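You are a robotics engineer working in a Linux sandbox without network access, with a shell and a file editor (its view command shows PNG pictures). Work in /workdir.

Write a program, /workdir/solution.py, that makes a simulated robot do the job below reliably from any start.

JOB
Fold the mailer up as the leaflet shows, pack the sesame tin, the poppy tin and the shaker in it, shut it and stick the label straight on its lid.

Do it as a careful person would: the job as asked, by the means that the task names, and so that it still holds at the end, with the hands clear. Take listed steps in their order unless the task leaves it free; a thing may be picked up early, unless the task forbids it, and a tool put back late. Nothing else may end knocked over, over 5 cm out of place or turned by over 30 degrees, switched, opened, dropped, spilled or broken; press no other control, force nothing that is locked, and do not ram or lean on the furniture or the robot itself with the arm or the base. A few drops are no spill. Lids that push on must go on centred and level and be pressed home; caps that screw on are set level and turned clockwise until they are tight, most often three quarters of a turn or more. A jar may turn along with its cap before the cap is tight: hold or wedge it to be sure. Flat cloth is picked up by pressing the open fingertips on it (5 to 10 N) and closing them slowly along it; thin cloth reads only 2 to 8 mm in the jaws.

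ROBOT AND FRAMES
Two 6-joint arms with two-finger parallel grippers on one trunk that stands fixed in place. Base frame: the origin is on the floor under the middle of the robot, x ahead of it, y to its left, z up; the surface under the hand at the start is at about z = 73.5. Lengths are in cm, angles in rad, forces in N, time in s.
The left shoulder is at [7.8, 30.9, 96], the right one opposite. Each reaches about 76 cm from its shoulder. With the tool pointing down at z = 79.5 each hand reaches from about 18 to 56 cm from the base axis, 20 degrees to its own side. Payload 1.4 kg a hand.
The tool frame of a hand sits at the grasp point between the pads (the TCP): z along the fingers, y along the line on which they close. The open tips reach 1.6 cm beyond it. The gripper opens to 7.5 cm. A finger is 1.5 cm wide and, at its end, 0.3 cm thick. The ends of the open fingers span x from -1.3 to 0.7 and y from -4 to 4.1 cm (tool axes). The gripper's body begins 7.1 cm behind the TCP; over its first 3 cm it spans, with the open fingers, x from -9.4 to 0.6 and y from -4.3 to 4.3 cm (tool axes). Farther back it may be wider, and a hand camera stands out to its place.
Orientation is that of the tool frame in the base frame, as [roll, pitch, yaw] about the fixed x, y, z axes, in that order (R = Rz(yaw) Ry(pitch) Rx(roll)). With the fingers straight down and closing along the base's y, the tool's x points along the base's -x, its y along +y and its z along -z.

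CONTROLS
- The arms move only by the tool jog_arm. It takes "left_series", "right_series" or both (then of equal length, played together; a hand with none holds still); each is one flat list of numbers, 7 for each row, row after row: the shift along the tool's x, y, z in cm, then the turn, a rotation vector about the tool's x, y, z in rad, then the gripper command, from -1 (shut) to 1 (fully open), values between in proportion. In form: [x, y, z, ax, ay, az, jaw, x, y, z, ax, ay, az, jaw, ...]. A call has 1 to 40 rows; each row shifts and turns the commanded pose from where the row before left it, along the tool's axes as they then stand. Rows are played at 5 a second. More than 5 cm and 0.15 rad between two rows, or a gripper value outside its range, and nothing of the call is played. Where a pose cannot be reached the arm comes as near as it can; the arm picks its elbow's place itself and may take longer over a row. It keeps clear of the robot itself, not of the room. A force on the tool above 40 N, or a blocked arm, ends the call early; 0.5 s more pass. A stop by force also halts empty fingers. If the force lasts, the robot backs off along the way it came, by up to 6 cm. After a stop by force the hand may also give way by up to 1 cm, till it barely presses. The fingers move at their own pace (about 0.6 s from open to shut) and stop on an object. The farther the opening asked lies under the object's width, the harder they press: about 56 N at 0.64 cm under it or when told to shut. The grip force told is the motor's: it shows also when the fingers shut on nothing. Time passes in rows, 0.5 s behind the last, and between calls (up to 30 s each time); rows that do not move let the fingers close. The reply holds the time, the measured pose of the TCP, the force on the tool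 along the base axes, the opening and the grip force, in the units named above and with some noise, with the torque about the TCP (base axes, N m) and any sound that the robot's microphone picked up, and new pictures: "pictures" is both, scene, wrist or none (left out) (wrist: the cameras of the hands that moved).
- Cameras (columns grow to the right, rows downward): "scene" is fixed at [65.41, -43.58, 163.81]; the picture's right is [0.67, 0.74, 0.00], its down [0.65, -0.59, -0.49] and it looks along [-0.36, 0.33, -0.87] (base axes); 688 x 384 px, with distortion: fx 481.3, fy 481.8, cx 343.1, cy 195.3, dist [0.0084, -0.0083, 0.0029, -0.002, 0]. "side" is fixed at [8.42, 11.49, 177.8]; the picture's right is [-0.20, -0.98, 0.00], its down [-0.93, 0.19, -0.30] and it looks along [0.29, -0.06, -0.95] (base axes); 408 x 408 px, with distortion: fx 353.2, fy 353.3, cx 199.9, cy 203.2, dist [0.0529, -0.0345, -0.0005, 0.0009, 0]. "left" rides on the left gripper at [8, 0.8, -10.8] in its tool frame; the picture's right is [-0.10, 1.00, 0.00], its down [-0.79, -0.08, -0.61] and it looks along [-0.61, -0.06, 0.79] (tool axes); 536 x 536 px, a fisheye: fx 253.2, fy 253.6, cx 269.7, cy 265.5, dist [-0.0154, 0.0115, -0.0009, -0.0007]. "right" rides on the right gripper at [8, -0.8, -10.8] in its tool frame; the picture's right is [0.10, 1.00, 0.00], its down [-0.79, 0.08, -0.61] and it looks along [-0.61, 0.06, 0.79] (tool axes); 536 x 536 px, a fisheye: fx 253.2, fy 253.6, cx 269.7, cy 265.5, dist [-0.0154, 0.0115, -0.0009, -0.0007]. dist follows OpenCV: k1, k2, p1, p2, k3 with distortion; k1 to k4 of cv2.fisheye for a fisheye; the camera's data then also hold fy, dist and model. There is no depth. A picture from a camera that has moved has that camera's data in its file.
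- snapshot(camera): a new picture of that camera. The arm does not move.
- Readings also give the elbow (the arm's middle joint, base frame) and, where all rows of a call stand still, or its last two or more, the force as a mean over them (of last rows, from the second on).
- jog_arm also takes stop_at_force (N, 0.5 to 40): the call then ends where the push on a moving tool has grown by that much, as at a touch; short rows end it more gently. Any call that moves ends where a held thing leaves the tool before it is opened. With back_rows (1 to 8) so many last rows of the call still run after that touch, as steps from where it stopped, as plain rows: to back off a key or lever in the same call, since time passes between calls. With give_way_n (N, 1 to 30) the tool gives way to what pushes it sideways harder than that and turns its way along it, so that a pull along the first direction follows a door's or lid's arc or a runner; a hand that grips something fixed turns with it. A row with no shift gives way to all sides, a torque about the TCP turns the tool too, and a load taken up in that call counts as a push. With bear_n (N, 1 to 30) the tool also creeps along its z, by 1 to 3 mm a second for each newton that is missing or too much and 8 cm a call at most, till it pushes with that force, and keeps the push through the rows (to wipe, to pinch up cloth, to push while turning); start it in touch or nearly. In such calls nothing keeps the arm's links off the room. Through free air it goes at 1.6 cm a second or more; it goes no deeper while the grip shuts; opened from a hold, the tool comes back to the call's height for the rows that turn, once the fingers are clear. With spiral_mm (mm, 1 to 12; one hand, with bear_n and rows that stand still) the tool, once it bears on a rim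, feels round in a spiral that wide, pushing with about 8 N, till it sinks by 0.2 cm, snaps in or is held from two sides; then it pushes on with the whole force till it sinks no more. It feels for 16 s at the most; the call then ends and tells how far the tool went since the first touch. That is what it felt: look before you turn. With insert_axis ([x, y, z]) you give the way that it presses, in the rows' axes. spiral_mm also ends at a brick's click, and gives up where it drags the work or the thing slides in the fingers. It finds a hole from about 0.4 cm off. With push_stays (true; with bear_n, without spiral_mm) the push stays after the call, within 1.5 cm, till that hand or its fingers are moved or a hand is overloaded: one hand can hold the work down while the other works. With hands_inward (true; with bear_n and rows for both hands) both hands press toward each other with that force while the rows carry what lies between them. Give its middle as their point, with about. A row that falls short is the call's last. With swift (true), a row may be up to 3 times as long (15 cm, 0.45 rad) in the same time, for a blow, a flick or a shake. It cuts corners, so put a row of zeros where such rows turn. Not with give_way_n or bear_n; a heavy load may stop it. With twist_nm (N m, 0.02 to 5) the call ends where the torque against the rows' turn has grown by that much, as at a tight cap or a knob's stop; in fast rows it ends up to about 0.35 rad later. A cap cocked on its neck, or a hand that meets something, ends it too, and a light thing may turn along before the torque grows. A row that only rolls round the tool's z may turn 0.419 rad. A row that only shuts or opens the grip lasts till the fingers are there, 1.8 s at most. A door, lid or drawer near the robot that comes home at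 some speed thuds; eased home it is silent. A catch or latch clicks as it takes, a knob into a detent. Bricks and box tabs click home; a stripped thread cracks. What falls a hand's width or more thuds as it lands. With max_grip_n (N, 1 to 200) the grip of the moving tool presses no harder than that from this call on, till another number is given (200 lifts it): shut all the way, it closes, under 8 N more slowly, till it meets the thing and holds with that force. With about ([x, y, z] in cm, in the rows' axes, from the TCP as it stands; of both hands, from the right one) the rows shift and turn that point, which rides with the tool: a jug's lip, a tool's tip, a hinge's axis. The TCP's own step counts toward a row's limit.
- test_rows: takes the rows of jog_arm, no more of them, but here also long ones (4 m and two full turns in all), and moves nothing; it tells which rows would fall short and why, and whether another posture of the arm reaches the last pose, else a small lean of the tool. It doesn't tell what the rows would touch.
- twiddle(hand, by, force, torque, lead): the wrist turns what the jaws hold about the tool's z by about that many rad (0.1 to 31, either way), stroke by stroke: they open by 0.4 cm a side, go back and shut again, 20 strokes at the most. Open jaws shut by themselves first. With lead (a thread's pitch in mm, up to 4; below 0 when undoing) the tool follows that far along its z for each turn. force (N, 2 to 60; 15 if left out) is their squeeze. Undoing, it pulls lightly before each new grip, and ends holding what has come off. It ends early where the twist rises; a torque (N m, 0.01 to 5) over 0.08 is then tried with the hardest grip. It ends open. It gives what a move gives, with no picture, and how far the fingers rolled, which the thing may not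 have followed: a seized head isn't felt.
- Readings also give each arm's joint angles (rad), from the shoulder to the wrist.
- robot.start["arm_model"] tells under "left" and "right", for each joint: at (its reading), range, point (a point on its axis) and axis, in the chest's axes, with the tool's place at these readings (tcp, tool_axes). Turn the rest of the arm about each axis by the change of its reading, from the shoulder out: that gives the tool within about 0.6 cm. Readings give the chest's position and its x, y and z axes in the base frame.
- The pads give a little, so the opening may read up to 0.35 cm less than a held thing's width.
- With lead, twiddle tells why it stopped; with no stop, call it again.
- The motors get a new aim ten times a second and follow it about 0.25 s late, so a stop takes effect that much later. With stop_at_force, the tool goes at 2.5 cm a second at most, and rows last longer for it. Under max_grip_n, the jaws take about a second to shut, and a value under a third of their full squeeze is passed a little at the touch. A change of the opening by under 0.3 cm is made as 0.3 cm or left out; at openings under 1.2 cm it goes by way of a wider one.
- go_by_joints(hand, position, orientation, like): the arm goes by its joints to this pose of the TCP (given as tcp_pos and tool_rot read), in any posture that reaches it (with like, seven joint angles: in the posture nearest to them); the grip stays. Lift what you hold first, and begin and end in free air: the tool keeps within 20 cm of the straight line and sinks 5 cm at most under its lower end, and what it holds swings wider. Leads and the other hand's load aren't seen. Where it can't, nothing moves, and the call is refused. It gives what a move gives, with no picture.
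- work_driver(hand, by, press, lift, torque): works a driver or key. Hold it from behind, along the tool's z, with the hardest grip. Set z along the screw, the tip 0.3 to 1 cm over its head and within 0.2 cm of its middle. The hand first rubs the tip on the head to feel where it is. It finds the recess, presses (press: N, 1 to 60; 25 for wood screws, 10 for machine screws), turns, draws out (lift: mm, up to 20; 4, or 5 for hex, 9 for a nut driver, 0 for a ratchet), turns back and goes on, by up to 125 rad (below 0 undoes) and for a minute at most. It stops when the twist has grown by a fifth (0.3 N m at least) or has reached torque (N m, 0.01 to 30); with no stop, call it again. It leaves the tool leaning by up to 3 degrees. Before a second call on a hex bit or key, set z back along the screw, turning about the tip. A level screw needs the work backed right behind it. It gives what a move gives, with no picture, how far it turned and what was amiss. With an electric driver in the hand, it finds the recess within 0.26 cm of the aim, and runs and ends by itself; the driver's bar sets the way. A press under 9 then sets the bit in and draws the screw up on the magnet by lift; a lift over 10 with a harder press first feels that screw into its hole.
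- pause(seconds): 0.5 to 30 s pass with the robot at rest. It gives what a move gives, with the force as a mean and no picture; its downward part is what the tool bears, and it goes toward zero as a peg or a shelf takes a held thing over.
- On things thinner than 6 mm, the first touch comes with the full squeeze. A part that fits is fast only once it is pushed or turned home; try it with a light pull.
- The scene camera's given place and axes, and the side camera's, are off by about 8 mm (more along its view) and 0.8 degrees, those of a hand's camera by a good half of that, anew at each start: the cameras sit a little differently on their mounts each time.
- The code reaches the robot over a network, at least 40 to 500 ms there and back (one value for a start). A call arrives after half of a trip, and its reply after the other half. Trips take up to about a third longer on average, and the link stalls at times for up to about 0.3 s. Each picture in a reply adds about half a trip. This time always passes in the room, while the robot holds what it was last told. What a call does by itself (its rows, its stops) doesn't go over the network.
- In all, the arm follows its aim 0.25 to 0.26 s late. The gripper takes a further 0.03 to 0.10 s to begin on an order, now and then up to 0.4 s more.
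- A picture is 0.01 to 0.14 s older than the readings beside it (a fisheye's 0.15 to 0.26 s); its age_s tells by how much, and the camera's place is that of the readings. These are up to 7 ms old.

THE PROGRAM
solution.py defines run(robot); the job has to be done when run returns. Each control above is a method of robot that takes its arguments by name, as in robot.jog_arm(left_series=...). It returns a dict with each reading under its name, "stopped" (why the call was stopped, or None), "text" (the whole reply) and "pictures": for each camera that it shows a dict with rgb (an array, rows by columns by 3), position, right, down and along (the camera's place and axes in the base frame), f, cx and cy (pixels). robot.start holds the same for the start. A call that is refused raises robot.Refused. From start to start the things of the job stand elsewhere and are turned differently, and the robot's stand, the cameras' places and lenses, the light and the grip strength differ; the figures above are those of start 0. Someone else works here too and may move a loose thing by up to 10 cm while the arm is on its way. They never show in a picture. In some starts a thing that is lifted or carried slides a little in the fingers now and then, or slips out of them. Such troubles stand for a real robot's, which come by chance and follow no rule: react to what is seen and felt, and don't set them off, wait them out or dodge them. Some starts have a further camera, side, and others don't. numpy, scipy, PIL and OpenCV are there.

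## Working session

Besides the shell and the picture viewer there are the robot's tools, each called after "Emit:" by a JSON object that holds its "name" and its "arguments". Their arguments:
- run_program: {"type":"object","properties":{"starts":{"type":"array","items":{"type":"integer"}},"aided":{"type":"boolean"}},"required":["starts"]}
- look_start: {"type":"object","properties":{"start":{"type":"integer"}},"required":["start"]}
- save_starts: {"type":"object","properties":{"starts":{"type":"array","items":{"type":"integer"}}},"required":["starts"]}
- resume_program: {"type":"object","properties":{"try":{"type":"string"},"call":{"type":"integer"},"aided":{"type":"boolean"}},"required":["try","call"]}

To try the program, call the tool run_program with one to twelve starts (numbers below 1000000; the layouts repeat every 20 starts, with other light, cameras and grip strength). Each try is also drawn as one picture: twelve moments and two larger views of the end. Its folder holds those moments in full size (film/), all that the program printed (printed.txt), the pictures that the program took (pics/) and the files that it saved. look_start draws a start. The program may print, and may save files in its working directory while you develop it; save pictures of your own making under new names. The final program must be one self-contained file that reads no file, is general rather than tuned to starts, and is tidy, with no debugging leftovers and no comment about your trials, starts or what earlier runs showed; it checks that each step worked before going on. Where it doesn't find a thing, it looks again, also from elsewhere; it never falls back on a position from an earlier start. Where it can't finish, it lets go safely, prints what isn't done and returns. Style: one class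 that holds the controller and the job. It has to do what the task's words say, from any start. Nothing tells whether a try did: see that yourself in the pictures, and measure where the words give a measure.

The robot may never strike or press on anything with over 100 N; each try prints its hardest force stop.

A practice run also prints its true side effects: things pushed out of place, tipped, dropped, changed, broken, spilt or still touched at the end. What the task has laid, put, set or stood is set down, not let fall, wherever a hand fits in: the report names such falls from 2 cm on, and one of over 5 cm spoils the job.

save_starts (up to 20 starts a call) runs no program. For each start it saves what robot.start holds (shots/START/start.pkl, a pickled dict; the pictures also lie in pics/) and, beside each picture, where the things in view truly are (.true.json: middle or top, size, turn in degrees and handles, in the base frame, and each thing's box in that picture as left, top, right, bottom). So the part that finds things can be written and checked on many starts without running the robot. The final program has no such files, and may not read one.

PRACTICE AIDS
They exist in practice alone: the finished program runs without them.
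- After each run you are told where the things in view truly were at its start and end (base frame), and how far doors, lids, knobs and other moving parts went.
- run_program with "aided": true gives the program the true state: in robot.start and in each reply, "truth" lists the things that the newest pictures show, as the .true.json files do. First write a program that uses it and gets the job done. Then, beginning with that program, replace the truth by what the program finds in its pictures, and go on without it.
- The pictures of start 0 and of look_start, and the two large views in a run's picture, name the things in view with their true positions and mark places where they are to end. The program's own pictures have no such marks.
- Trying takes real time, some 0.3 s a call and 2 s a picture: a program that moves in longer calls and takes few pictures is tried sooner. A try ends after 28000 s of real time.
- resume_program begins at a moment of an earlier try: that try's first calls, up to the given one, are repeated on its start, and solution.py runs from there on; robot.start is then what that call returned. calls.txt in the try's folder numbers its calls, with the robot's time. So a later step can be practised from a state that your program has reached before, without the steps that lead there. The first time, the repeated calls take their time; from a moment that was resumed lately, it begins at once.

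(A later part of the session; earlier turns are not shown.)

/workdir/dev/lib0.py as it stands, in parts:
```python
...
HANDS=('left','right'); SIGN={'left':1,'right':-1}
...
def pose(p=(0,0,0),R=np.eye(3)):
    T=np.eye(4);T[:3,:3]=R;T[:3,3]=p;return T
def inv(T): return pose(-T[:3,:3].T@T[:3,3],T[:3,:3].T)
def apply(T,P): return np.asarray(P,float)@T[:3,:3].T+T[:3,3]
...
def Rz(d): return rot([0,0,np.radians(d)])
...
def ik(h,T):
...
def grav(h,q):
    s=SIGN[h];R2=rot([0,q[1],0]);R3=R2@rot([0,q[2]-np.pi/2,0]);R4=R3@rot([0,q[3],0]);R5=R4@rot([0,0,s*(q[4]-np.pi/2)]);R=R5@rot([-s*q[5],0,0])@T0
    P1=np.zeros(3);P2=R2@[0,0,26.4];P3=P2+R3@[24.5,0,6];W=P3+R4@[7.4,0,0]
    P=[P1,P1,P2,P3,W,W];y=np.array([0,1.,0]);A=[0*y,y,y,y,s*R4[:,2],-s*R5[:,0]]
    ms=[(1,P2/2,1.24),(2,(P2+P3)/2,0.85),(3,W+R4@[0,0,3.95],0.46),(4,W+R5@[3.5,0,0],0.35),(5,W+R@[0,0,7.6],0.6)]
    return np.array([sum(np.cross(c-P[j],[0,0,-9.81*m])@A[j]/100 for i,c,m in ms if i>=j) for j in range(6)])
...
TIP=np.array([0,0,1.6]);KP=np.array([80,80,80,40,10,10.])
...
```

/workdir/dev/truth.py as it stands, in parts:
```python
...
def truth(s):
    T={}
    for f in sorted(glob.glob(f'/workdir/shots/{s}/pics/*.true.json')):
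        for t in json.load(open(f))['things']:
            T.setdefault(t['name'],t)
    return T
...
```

View /workdir/dev/v.png

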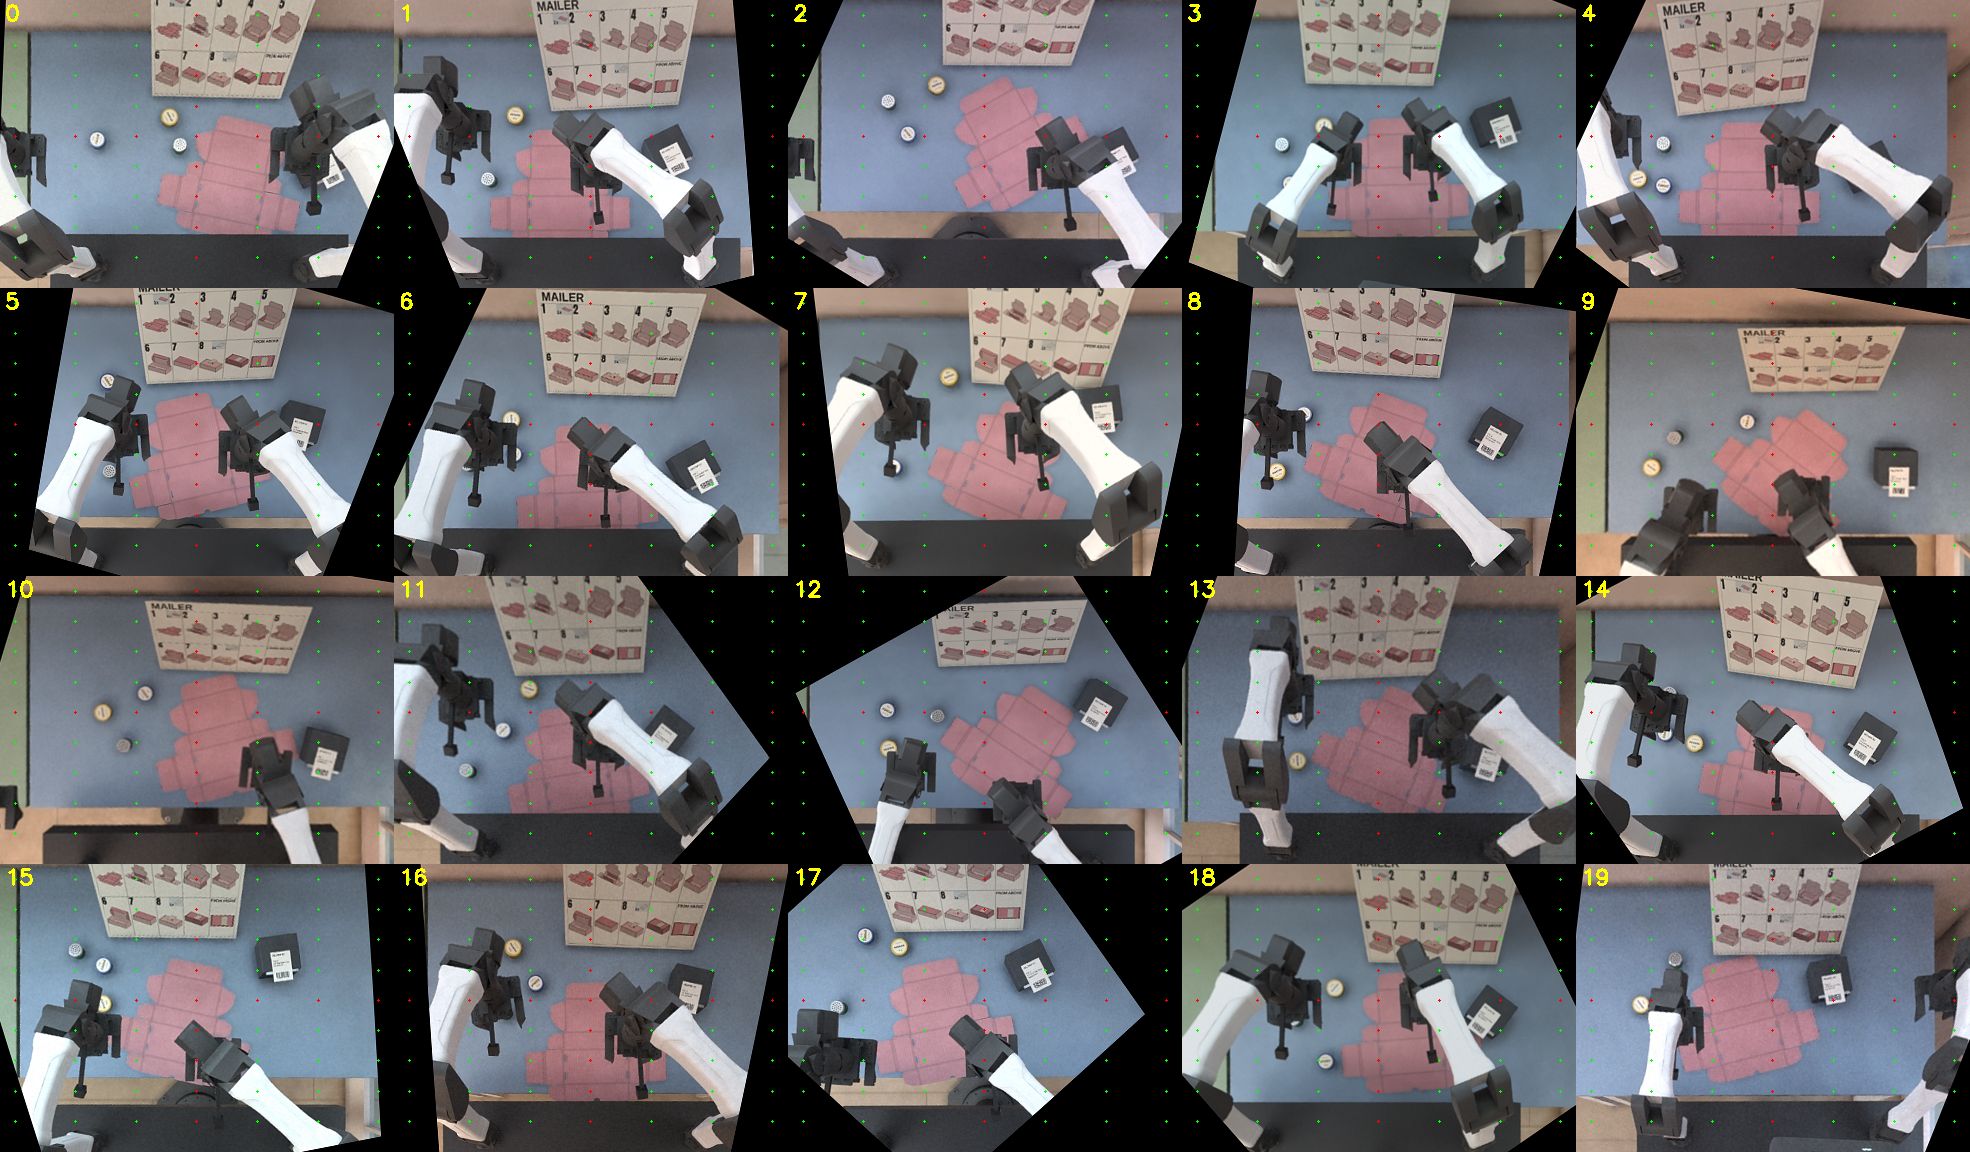

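```bash
cd /workdir; ls; ls dev runs; cat dev/lib0.py; cat dev/e1.py; cat dev/show.sh
```

```text
dev
pics
runs
shots
solution.py
start0
dev:
ba.py
cam.py
e1.py
fitflat.py
flat.pkl
flat2.pkl
fr.py
gshape.py
kc.py
kin.py
lib0.py
mont.py
show.sh
truth.py
v.png
v2.png
v_left.png
v_right.png
v_scene.png
v_side.png

runs:
002_start0
003_start16
003_start5
004_start16
005_start16
006_start16
007_start16
008_start16
009_start16
import numpy as np, pickle, cv2
from scipy.spatial.transform import Rotation as Rot
np.set_printoptions(precision=1,suppress=True,linewidth=220)
HANDS=('left','right'); SIGN={'left':1,'right':-1}
def rot(v): return cv2.Rodrigues(np.asarray(v,float))[0]
def rvec(R): return Rot.from_matrix(R).as_rotvec()
def pose(p=(0,0,0),R=np.eye(3)):
    T=np.eye(4);T[:3,:3]=R;T[:3,3]=p;return T
def inv(T): return pose(-T[:3,:3].T@T[:3,3],T[:3,:3].T)
def apply(T,P): return np.asarray(P,float)@T[:3,:3].T+T[:3,3]
def Rx(d): return rot([np.radians(d),0,0])
def Ry(d): return rot([0,np.radians(d),0])
def Rz(d): return rot([0,0,np.radians(d)])
DOWN=np.diag([-1.,1,-1]); T0=np.array([[0,0,1.],[0,1,0],[-1,0,0]])
LIM=np.array([[-2.583,3.019],[-1.535,2.059],[0.035,3.054],[-1.535,1.535],[0.035,3.106],[-2.059,2.059]])
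def fk(h,q):
    s=SIGN[h];R1=rot([0,0,-s*q[0]]);R2=R1@rot([0,q[1],0]);R3=R2@rot([0,q[2]-np.pi/2,0]);R4=R3@rot([0,q[3],0])
    R=R4@rot([0,0,s*(q[4]-np.pi/2)])@rot([-s*q[5],0,0])@T0
    return pose(np.array([6,30*s,96])+R1@[2,0,0]+R2@[0,0,26.4]+R3@[24.5,0,6]+R4@[7.4,0,0]+R@[4.4,0,16.63],R)
def ik(h,T):
    s=SIGN[h];W=T[:3,3]-T[:3,:3]@[4.4,0,16.63]-[6,30*s,96];a=np.arctan2(W[1],W[0])
    M=rot([0,0,-a])@T[:3,:3]@T0.T
    b=np.arctan2(-M[2,0],M[0,0]);c=np.arcsin(np.clip(M[1,0],-1,1));d=np.arctan2(-M[1,2],M[1,1])
    x=np.hypot(W[0],W[1])-2-7.4*np.cos(b);z=W[2]+7.4*np.sin(b);L=np.hypot(24.5,6);r=np.hypot(x,z)
    ce=(r*r-26.4**2-L*L)/(2*26.4*L);e=np.arccos(np.clip(ce,-1,1))
    q1=np.arctan2(x,z)-np.arctan2(L*np.sin(e),26.4+L*np.cos(e));q2=e+np.arctan2(6,24.5)
    q=np.array([-s*a,q1,q2,b-q1-q2+np.pi/2,s*c+np.pi/2,-s*d])
    return q,min(np.min(q-LIM[:,0]),np.min(LIM[:,1]-q),(26.4+L-r)/10)
def grav(h,q):
    s=SIGN[h];R2=rot([0,q[1],0]);R3=R2@rot([0,q[2]-np.pi/2,0]);R4=R3@rot([0,q[3],0]);R5=R4@rot([0,0,s*(q[4]-np.pi/2)]);R=R5@rot([-s*q[5],0,0])@T0
    P1=np.zeros(3);P2=R2@[0,0,26.4];P3=P2+R3@[24.5,0,6];W=P3+R4@[7.4,0,0]
    P=[P1,P1,P2,P3,W,W];y=np.array([0,1.,0]);A=[0*y,y,y,y,s*R4[:,2],-s*R5[:,0]]
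    ms=[(1,P2/2,1.24),(2,(P2+P3)/2,0.85),(3,W+R4@[0,0,3.95],0.46),(4,W+R5@[3.5,0,0],0.35),(5,W+R@[0,0,7.6],0.6)]
    return np.array([sum(np.cross(c-P[j],[0,0,-9.81*m])@A[j]/100 for i,c,m in ms if i>=j) for j in range(6)])
def mix(A,B,t,c=np.zeros(3)):
    R=A[:3,:3]@rot(t*rvec(A[:3,:3].T@B[:3,:3]));return pose((1-t)*apply(A,c)+t*apply(B,c)-R@c,R)
TIP=np.array([0,0,1.6]);KP=np.array([80,80,80,40,10,10.])
class Dev:
    def __init__(s,robot,cal=None,frame=None):
        s.robot=robot;s.r=robot.start;s.cal=cal or {h:np.zeros(17) for h in HANDS};s.B=frame if frame is not None else np.eye(4)
        s.cmd={h:s.read(h) for h in HANDS};s.jaw={h:(s.r[h+'_width'] if s.r[h+'_grasp_force']<5 else 0) for h in HANDS};s.aim={h:s.true(h) for h in HANDS}
        s.n=0;s.f=open('log.txt','w');s.keep=[]
    def log(s,*a): print(*a,file=s.f,flush=True)
    def read(s,h): return pose(s.r[h+'_tcp_pos'],Rot.from_euler('xyz',s.r[h+'_tool_rot']).as_matrix())
    def dq(s,h,q): x=s.cal[h];return np.radians(x[:6]+np.r_[0,x[12:17]]*grav(h,q))
    def totrue(s,h,T): q,_=ik(h,T);return fk(h,q+s.dq(h,q))
    def true(s,h): return s.totrue(h,s.read(h))
    def tocmd(s,h,T):
        q,m=ik(h,T)
        if m<0.03: s.log('  LIMIT',h,q,m)
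        return fk(h,q-s.dq(h,q))
    def at(s,p,R,c=TIP): return s.B@pose(np.array(p,float)-R@c,R)
    def push(s,h,T,F,c=TIP):
        q,_=ik(h,T);p=apply(T,c);J=np.array([(apply(fk(h,q+e*1e-4),c)-p)*100 for e in np.eye(6)])
        return fk(h,q+J@(s.B[:3,:3]@np.array(F,float))/KP)
    def loc(s,h,c=TIP): return apply(inv(s.B)@s.true(h),c)
    def tr(s,n): return [t for t in s.r['truth'] if t['name']==('mailer '+n).strip()][0]
    def reframe(s): t=s.tr('');s.B=pose([*t['centre'][:2],73.5],Rz(t['yaw']+90))
    def path(s,h,way,v):
        out=[];A=s.aim[h];j=s.jaw[h]
        for w in way:
            if np.isscalar(w): j=w;out+=[(A,j)]*3;continue
            n=int(max(1,np.ceil(np.linalg.norm(apply(w,TIP)-apply(A,TIP))/v),np.ceil(np.linalg.norm(rvec(A[:3,:3].T@w[:3,:3]))/0.13)))
            out+=[(mix(A,w,(i+1)/n,TIP),j) for i in range(n)];A=w
        return out
    def go(s,left=None,right=None,v=3,pics='none',tag='',**kw):
        P={h:s.path(h,w,v) for h,w in(('left',left),('right',right)) if w is not None};n=max(map(len,P.values()))
        for h in P: P[h]+=[P[h][-1]]*(n-len(P[h]))
        for k in range(0,n,40):
            a={}
            for h in P:
                rows=[]
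                for T,j in P[h][k:k+40]:
                    C=s.tocmd(h,T);d=inv(s.cmd[h])@C;rows+=[*d[:3,3],*rvec(d[:3,:3]),min(1,j/3.75-1)];s.cmd[h]=C;s.aim[h]=T;s.jaw[h]=j
                a[h+'_series']=[round(float(x),5) for x in rows]
            s.r=s.robot.jog_arm(**a,pictures=pics if k+40>=n else 'none',**kw);s.n+=1
            extra=[l for l in s.r['text'].split('\n') if not l.startswith(('left_','right_','chest','time')) and 'allow' not in l]
            s.log(s.n,tag,'t',s.r['time'],*[e[:150] for e in extra if not e.startswith('stops so')])
            for h in P:
                s.log('   ',h[0],'tip',apply(inv(s.B)@s.true(h),TIP),'aim',apply(inv(s.B)@s.aim[h],TIP),'F',np.array(s.r[h+'_wrist_force']),'w',s.r[h+'_width'])
            for h in HANDS:
                if s.r['stopped'] or h+' hand out of reach' in s.r['text']: s.cmd[h]=s.read(h);s.aim[h]=s.true(h)
            s.state()
            s.keep.append((s.n,tag,s.r,dict(s.cmd)))
            if s.r['stopped']: break
        return s.r
    def snap(s,c,tag=''):
        r=s.robot.snapshot(camera=c);s.n+=1;s.r={**s.r,**r};s.keep.append((s.n,tag,s.r));s.log(s.n,'snap',c,tag);s.state()
    def state(s):
        T=s.r.get('truth') or []
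        short=lambda n:''.join(w[0] for w in n.split()[1:]).upper()
        s.log('      ',*[f"M{t['centre']} {t['yaw']} tilt{t['tilt']}" for t in T if t['name']=='mailer'],*sorted(f"{short(t['name'])}={t['now']:.0f}" for t in T if 'now' in t))
    def save(s): pickle.dump(s.keep,open('keep.pkl','wb'))
CAL16={'right':np.array([0.1,-0.28,-0.46,-0.67,0.39,0.14,0.16,0.6,-0.48,-0.1,-0.31,-0.16,0.02,0.11,0.64,0.5,0.51]),'left':np.array([-0.43,0.02,-0.83,0.43,1.91,7.91,0.03,0.33,-0.1,-0.3,-0.12,-0.11,0.01,0.22,0.23,0.97,0.31])}
def run(robot):
    d=Dev(robot,CAL16,pose([28.3,-1.7,73.5],Rz(1.35)))
    at=d.at;tr=d.tr;L='left';Rr='right'
    RR=Rx(20)@DOWN;c=np.array([0,2,1.6])
    d.aim={Rr:d.push(Rr,at([3,-5,.3],RR),[0,0,-22]),L:at([8,16.3,2],Rx(-8)@DOWN,c)};d.cmd={h:d.tocmd(h,d.aim[h]) for h in HANDS}
    d.log(list(robot.start))
    R=Rx(-40)@DOWN
    arc=lambda a,r=4.3,u=8,v=10.48:at([u,v+r*np.cos(np.radians(a)),.15+r*np.sin(np.radians(a))],R)
    d.go(left=[at([8,16.3,3.5],Rx(-8)@DOWN,c),at([8,17,4],R),0,at([8,17,.4],R),arc(5)],v=1,tag='under')
    for a in(60,90,115,140):
        d.go(left=[arc(b) for b in range(20,a,15)]+[arc(a),0],v=1.5,tag=f'fold {a}');d.log(d.r.get('left_mean force'))
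        d.go(left=[arc(b) for b in range(a-10,max(0,a-100),-20)]+[0],v=2,tag='free')
    d.r=robot.pause(seconds=20);d.n+=1;d.state()
    d.go(left=[at([8,17,9],R)],tag='away')
    def flick(p,R,n,F,w):
        n=np.array(n,float);p=np.array(p,float);c=np.array([0,w/2,1.6]);Z=np.array([0,0,1.])
        d.go(left=[at(p-.5*n+9*Z,R,c),w,at(p-.5*n+2*Z,R,c)],v=3)
        d.go(left=[at(p-.5*n-.6*Z,R,c)],v=.4,tag=f'touch');z=d.loc(L,c)[2];d.log(d.loc(L,c))
        T=at(p+.2*n+(z-.3)*Z,R,c)
        d.go(left=[T,d.push(L,T,F*n,c)],v=.6,tag='push');d.log(d.loc(L,c))
        for k in(.7,1.5,3,4.5):
            d.go(left=[d.push(L,at(p+(.2+k*k/22)*n+(z+k)*Z,R,c),F*n+Z,c)],v=1,tag='flick');d.log(d.loc(L,c))
        d.go(left=[at(p-1*n+4*Z,R,c)],v=2,tag='off',pics='wrist')
    flick([0,23,0],Rx(-8)@DOWN,[0,-1,0],9,4)
    d.go(left=[at([0,24,7],R),0,at([0,25,1],R),at([0,20,.6],R),arc(10,4.5,0,10.83)],v=1,tag='under')
    for a in(50,75):
        d.go(left=[arc(b,4.5,0,10.83) for b in [*range(20,a,15),a]]+[0],v=1.5,tag=f'fold {a}');d.log(d.r.get('left_mean force'))
        d.go(left=[arc(b,4.5,0,10.83) for b in range(a-10,5,-10)]+[0],v=2,tag='free')
    d.snap('left');d.snap('scene')
    d.save()
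#!/bin/bash
# show.sh [pattern] [run]
cd /workdir/runs; cd ${2:-$(ls -t | head -1)}; pwd
sed -n "/${1:-.}/,\$p" log.txt | sed 's/ [A-Z]*=-\?0\b//g; s/ tilt0//' | awk '/^[0-9]/{printf "\n"} {printf "%s", $0}' | sed 's/  */ /g; s/\[ /[/g' | cut -c1-${W:-330}; echo
```

View /workdir/start0/pics/000_side.png

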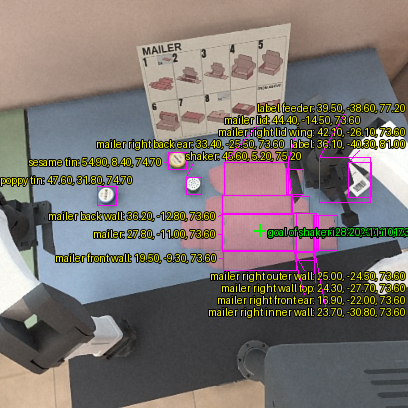

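```bash
cd /workdir/dev; cat fr.py | head -30; cat > fr2.py <<'E'
from lib0 import *
import glob
np.set_printoptions(precision=2,suppress=True,linewidth=200)
for f in sorted(glob.glob('../runs/00[4-9]*/keep.pkl')):
    K=pickle.load(open(f,'rb'))
    D={h:[] for h in HANDS};prev={}
    for k in K:
        if len(k)<4 or k[2]['stopped']: prev={};continue
        for h in HANDS:
            r=k[2];T=pose(r[h+'_tcp_pos'],Rot.from_euler('xyz',r[h+'_tool_rot']).as_matrix())
            q=np.delete(r[h+'_joint angles'],2);qc,m=ik(h,k[3][h])
            if h in prev and apply(T,TIP)[2]>75.3 and m>0.03 and np.abs(qc-prev[h]).max()>1e-4: D[h].append((qc-prev[h],q-qc,grav(h,q)))
            prev[h]=qc
    for h in HANDS:
        if len(D[h])<8: continue
        A=np.array(D[h]);print(f,h,len(A))
        for j in range(6):
            s=np.abs(A[:,0,j])>0.03
            p=A[s&(A[:,0,j]>0),1,j];n=A[s&(A[:,0,j]<0),1,j]
            print('  j',j+1,'up',np.sort(p*1000)[:9].round(0),'dn',np.sort(n*1000)[-9:].round(0))
E
python3 fr2.py | head -40
```

```text
from kin import *
import pickle
np.set_printoptions(precision=2,suppress=True,linewidth=200)
st,log=pickle.load(open('/workdir/runs/003_start16/cal.pkl','rb'))
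for H in('right','left'):
    k=Kin(st,H);last=k.at;E=[];T=[]
    for h,p,R,r in log:
        if h!=H: continue
        q0=np.array(r[h+'_joint angles'])[J]
        qc,e=k.ik(np.array(p,float),R,q0);q,e=k.ik(np.array(r[h+'_tcp_pos']),Rot.from_euler('xyz',r[h+'_tool_rot']).as_matrix(),q0)
        p0,R0,P,A=k.fk(q,True);tau=np.cross(A,p0-P)@r[h+'_wrist_force']/100+A@r[h+'_ft_torque']
        if H=='left': print('mrad',np.round((qc-q0)*1000),'dir',np.round(qc-last,1),'tau',tau,'dq',np.round(np.abs(q-q0).max()*1000))
        last=qc;E.append(qc-q0);T.append(tau)
    E=np.array(E);T=np.array(T);print('kp',np.sum(E*T,0)/np.sum(E*E,0),[round(np.corrcoef(E[:,j],T[:,j])[0,1],2) for j in range(6)],'mean',E.mean(0)*1000,'sd',E.std(0)*1000)
../runs/008_start16/keep.pkl left 17
  j 1 up [-9. -6. -5. -5. -2. -2. -2.] dn [-4. -1.  2.  3.  6.]
  j 2 up [-26. -24. -12.  -6.] dn [-6. -6. -4. -2.  0.  3.  3.  8.]
  j 3 up [-12.  -6.  -6.  -2.  -1.] dn [ 1.  4.  8.  9. 17.]
  j 4 up [-17. -11.  -8.  -7.  -6.  -5.  -4.  -2.  -1.] dn [-19.   3.   4.]
  j 5 up [-23. -21. -19. -18. -18. -16.  -6.  -2.] dn [-13.  -9.   3.]
  j 6 up [-6. -4. -2. -1. -1. -1.  2.] dn [-4. -2. -1.  0. 12.]
../runs/009_start16/keep.pkl left 14
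  j 1 up [-10.  -9.  -7.  -6.  -5.  -3.  -1.] dn [-0.  3.  6.  7.]
  j 2 up [7.] dn [-0.  6.  9. 11. 13. 13. 15. 17. 20.]
  j 3 up [-26. -17. -13. -11.] dn [-18. -16.   2.]
  j 4 up [-7.  7. 10. 11. 13. 19. 27. 43. 44.] dn [ 8. 15. 31.]
  j 5 up [-7. -5. -2.  5.] dn [0. 1.]
  j 6 up [-16. -15. -15. -13. -12. -12. -10.] dn [-11. -10.  -9.  -8.]
```

```bash
cd /workdir/dev; python3 fr.py | cut -c1-110 | head -30; sed -i 's/003_start16/003_start5/' fr.py;  python3 fr.py | cut -c1-85 | sed -n 2,24p
```

```text
kp [-16.9    8.2  -43.36  20.82   0.9   -3.69] [np.float64(-0.35), np.float64(0.29), np.float64(-0.45), np.flo
mrad [ 1.  6. -3.  7.  2.  0.] dir [-0.7 -0.2  0.1  0.1  0.  -0.7] tau [-0.1   0.41  0.83  0.3  -0.01  0.03] d
mrad [ 5.  6.  3. -1. 14.  5.] dir [ 1.3  0.7 -0.9  0.2  0.   1.3] tau [ 0.34  0.64  1.14  0.97 -0.12 -0.14] d
mrad [ -4. -18.  23. -20.  -6.  -4.] dir [-0.  -0.1  0.3 -0.7  0.1 -0.9] tau [-0.22 -0.7  -1.31 -1.02  0.1  -0
mrad [ -6. -13.  12. -10. -10.  -0.] dir [-0.1 -0.3  0.7 -0.  -0.1  0.2] tau [ 0.2  -0.26 -0.89 -0.66 -0.06  0
mrad [ -3. -13.  14. -16.  -4.   6.] dir [-0.1 -0.1 -0.  -0.3 -0.1  0.2] tau [ 0.19 -0.48 -1.55 -1.02 -0.05  0
mrad [  2. -11.  11.   2.   0.  -3.] dir [ 0.2 -0.4  0.4  0.2  0.  -0.9] tau [-0.14 -0.23 -0.7  -0.46  0.05 -0
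mrad [ 1.  1.  4. -2. -6. -1.] dir [ 0.1  0.7 -0.7  0.4 -0.3  0.2] tau [0.1  0.38 0.77 0.5  0.04 0.02] dq 2.0
mrad [ 3. -1.  6. -3.  4.  2.] dir [ 0.1  0.  -0.  -0.1  0.1  0.4] tau [-0.18 -0.4  -0.65 -0.38  0.01 -0.05] d
mrad [ -1.  -5.  19. -12.  -9.  -1.] dir [-0.   0.  -0.2  0.  -0.2 -0.2] tau [ 0.49  0.73  1.15  0.78 -0.06  0
mrad [-3.  4. 15. -4.  2.  1.] dir [-0.3  0.   0.2  0.1  0.1  0.3] tau [-0.36 -0.07 -0.03  0.02  0.14 -0.06] d
mrad [ 2. -7.  1. -3.  3.  2.] dir [ 0.3  0.  -0.1  0.1  0.  -0.8] tau [-0.03  0.67  0.55  0.11  0.07  0.03] d
mrad [ -2. -10.   9.  -8.   3.   5.] dir [-0.3 -0.2  0.4 -0.7  0.2  1.4] tau [ 0.03 -0.04 -0.65 -0.52 -0.04  0
mrad [  2. -11.   8.  -6.   1.  -1.] dir [ 0.3 -0.2  0.4 -0.4  0.2 -1.2] tau [ 0.2  -0.36 -0.85 -0.46 -0.09 -0
mrad [ 6.  8. -4.  4. -5. 10.] dir [ 0.1  0.1 -0.5  0.8  0.   0.7] tau [-0.41  0.17  0.64  0.49  0.16 -0.07] d
mrad [ 1. -1.  5. -3. -4. -0.] dir [-0.   0.2 -0.3 -0.1 -0.3 -1. ] tau [-0.01  0.18  0.66  0.54 -0.02  0.13] d
mrad [ -0. -16.  17. -17.  -4.   7.] dir [-0.  -0.1  0.1 -0.1 -0.   2. ] tau [-0.2  -0.23 -0.69 -0.5   0.06  0
mrad [ 4. -4. 11.  1.  3.  1.] dir [ 0.   0.1 -0.3  0.6  0.5 -0.5] tau [ 0.02 -0.14 -0.38 -0.36 -0.05  0.07] d
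mrad [  1. -18.  25. -21.  -5.  -3.] dir [ 0.1 -0.1  0.2 -0.5 -0.2 -0.5] tau [-0.25 -0.05 -0.48 -0.44  0.14  0
mrad [ -3. -13.  14.   1.  -3.  -5.] dir [-0.3 -0.2  0.4 -0.  -0.4 -1.2] tau [-0.   -0.18 -0.72 -0.54  0.02 -0
mrad [ 6.  5.  2. -9. -1.  9.] dir [ 0.   0.1 -0.1 -0.1 -0.2  0.7] tau [-0.15  0.08  0.17  0.14  0.07  0.01] d
mrad [  5.   5.   1. -11.   2.  -2.] dir [ 0.1  0.2 -0.4 -0.2  0.3 -0.2] tau [-0.46  0.1   0.77  0.71  0.12  0
mrad [  7. -16.  22. -10.   7.  12.] dir [ 0.1 -0.2  0.3  0.3  0.3  0.5] tau [-0.01 -0.26 -0.8  -0.61 -0.   -0
mrad [-3. -8.  8. -9. -9. -4.] dir [-0.4 -0.3  0.6 -0.7 -0.3 -0.9] tau [ 0.16  0.3  -0.13 -0.17 -0.07  0.  ] d
mrad [ 1.  4.  4. -2. -6. -1.] dir [ 0.2  0.5 -0.8  0.9 -0.2  0.8] tau [-0.02 -0.01  0.65  0.61  0.04 -0.  ] d
mrad [-4. -8.  1.  2.  2.  6.] dir [-0.3 -0.2  0.   0.2  0.3  0.6] tau [ 0.04  0.42  0.04 -0.3  -0.01 -0.03] d
kp [-17.26  14.74 -30.89  24.42  -2.93   0.16] [np.float64(-0.25), np.float64(0.52), np.float64(-0.59), np.flo
mrad [-1.  0. -4.  7. -5. -3.] dir [-0.9 -0.2  0.1  0.1  0.  -0.9] tau [ 0.    0.29  
mrad [  38.  325. -617.    7.    1.   39.] dir [ 1.2  1.1 -1.6  0.2 -0.   1.2] tau [ 
mrad [  52.   69. -103.   24.   27.   39.] dir [-0.1 -0.8  1.9 -1.4 -0.2 -0.7] tau [ 
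mrad [  38.  171. -296.  141.   20.   28.] dir [ 0.   0.5 -1.2  0.8  0.2 -0.2] tau [-
mrad [  45.   74. -128.   55.    3.   48.] dir [-0.1 -0.3  0.8 -0.1 -0.   0.2] tau [ 
mrad [  55.   64. -107.   33.   27.   54.] dir [-0.1 -0.1 -0.  -0.3 -0.1  0.2] tau [ 
mrad [ 68.  88. -95.   4.  21.  62.] dir [ 0.2 -0.4  0.5  0.1  0.  -0.9] tau [-0.28  
mrad [  39.  116. -190.   72.   -8.   44.] dir [ 0.1  0.7 -0.8  0.5 -0.2  0.2] tau [0
mrad [  37.  112. -186.   72.    5.   34.] dir [ 0.1 -0.   0.  -0.1  0.1  0.4] tau [-
mrad [  29.  145. -243.   95.   -2.   29.] dir [-0.   0.1 -0.3  0.1 -0.3 -0.1] tau [ 
mrad [  46.   99. -166.   68.    1.   51.] dir [-0.3  0.   0.2  0.1  0.1  0.3] tau [-
mrad [  35.  128. -233.   98.   -4.   27.] dir [ 0.3 -0.  -0.1  0.1  0.  -0.9] tau [-
mrad [  51.   77. -130.   43.   21.   51.] dir [-0.3 -0.2  0.4 -0.7  0.2  1.5] tau [ 
mrad [  51.   75. -112.   36.   24.   36.] dir [ 0.2 -0.3  0.5 -0.4  0.2 -1.3] tau [-
mrad [  38.  115. -166.   66.   -1.   36.] dir [ 0.1  0.1 -0.5  0.8  0.   0.7] tau [-
mrad [  33.  125. -208.   87.   -1.   26.] dir [ 0.   0.2 -0.3 -0.  -0.3 -1. ] tau [-
mrad [  38.   96. -165.   52.    8.   41.] dir [-0.  -0.1  0.1 -0.1 -0.   2. ] tau [ 
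mrad [  27.  113. -191.   75.    3.   22.] dir [ 0.2 -0.  -0.   0.1  0.3 -1. ] tau [-
mrad [  45.   82. -126.   35.   -7.   45.] dir [-0.3 -0.2  0.4  0.  -0.4 -1.2] tau [ 
mrad [  47.   92. -135.   27.    3.   54.] dir [ 0.   0.1 -0.2 -0.1 -0.2  0.7] tau [ 
mrad [  36.  152. -240.   90.   21.   23.] dir [ 0.1  0.2 -0.5 -0.2  0.3 -0.2] tau [ 
mrad [  30.  106. -171.   73.    2.   33.] dir [ 0.1 -0.2  0.4  0.2  0.3  0.4] tau [-
mrad [ 62.  71. -93.  16.  27.  49.] dir [-0.4 -0.3  0.6 -0.7 -0.4 -0.9] tau [-0.55  
```

```bash
cd /workdir/dev; cat truth.py; cat > lay.py <<'E'
from truth import *
from lib0 import *
for s in range(20):
    T=truth(s);T={t['name']:t for t in (T.values() if isinstance(T,dict) else T)}
    m=T['mailer'];B=pose([*m['centre'][:2],73.5],Rz(m['yaw']+90))
    print(s,m['centre'][:2],round(m['yaw']+90),*[f"{n[:7]}:{apply(inv(B),T[n]['centre'])[:2].round().astype(int)}" for n in('sesame tin','poppy tin','shaker','label feeder') if n in T],round(T['label']['yaw']-m['yaw']))
E
python3 lay.py | sed 's/  */ /g;s/\[ /[/g'; ls ../runs/009_start16/pics ../runs/009_start16/film
```

```text
import json,glob,pickle,numpy as np
def truth(s):
    T={}
    for f in sorted(glob.glob(f'/workdir/shots/{s}/pics/*.true.json')):
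        for t in json.load(open(f))['things']:
            T.setdefault(t['name'],t)
    return T
def start(s): return pickle.load(open(f'/workdir/shots/{s}/start.pkl','rb'))
0 [27.8, -11.0] -12 sesame :[22 25] poppy t:[10 46] shaker:[14 20] label f:[17 -25] 39
1 [25.5, 11.0] 0 sesame :[32 14] poppy t:[29 29] shaker:[10 23] 26
2 [41.1, -12.2] 29 sesame :[35 13] poppy t:[26 29] shaker:[38 29] -1
3 [28.7, -6.7] 1 sesame :[25 24] poppy t:[7 35] shaker:[19 38] 18
4 [26.8, 7.2] 0 sesame :[9 36] poppy t:[6 28] shaker:[20 28] 27
5 [32.3, -1.8] 13 sesame :[19 26] poppy t:[37 22] shaker:[8 28] -28
6 [22.5, 0.3] 3 sesame :[30 23] poppy t:[19 23] shaker:[16 38] 26
7 [28.1, -4.4] -24 sesame :[26 28] poppy t:[-8 33] shaker:[8 36] 31
8 [32.3, 1.7] -20 sesame :[-9 30] poppy t:[12 28] shaker:[2 36] -10
9 [29.0, -1.5] -37 sesame :[-18 37] poppy t:[12 21] shaker:[-6 37] 36
10 [35.1, -11.0] 14 sesame :[25 35] poppy t:[28 21] shaker:[13 31] label f:[-4 -31] -29
11 [24.5, 4.5] 10 sesame :[35 10] poppy t:[23 20] shaker:[12 34] -48
12 [32.6, -5.9] -34 sesame :[-16 36] poppy t:[-6 43] shaker:[2 28] 3
13 [30.4, 0.3] -22 sesame :[-7 27] poppy t:[6 33] shaker:[3 43] 6
14 [24.1, 1.3] -12 sesame :[10 27] poppy t:[11 37] shaker:[24 37] -21
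15 [35.4, 6.1] -12 sesame :[8 27] poppy t:[20 29] shaker:[23 39] 19
16 [28.3, -1.7] 1 sesame :[38 26] poppy t:[27 19] shaker:[18 29] -13
17 [35.2, 12.8] 11 sesame :[34 8] poppy t:[39 18] shaker:[18 31] 15
18 [31.3, -11.3] 5 sesame :[24 23] poppy t:[0 28] shaker:[15 37] -42
19 [37.5, 8.9] 14 sesame :[20 32] poppy t:[13 22] shaker:[31 17] label f:[11 -29] -4
../runs/009_start16/film:
00_0s.png
01_7s.png
02_18s.png
03_24s.png
04_31s.png
05_38s.png
06_63s.png
07_69s.png
08_75s.png
09_83s.png
10_92s.png
11_92s.png

../runs/009_start16/pics:
037_left.json
037_left.png
045_left.json
045_left.png
046_scene.json
046_scene.png
```

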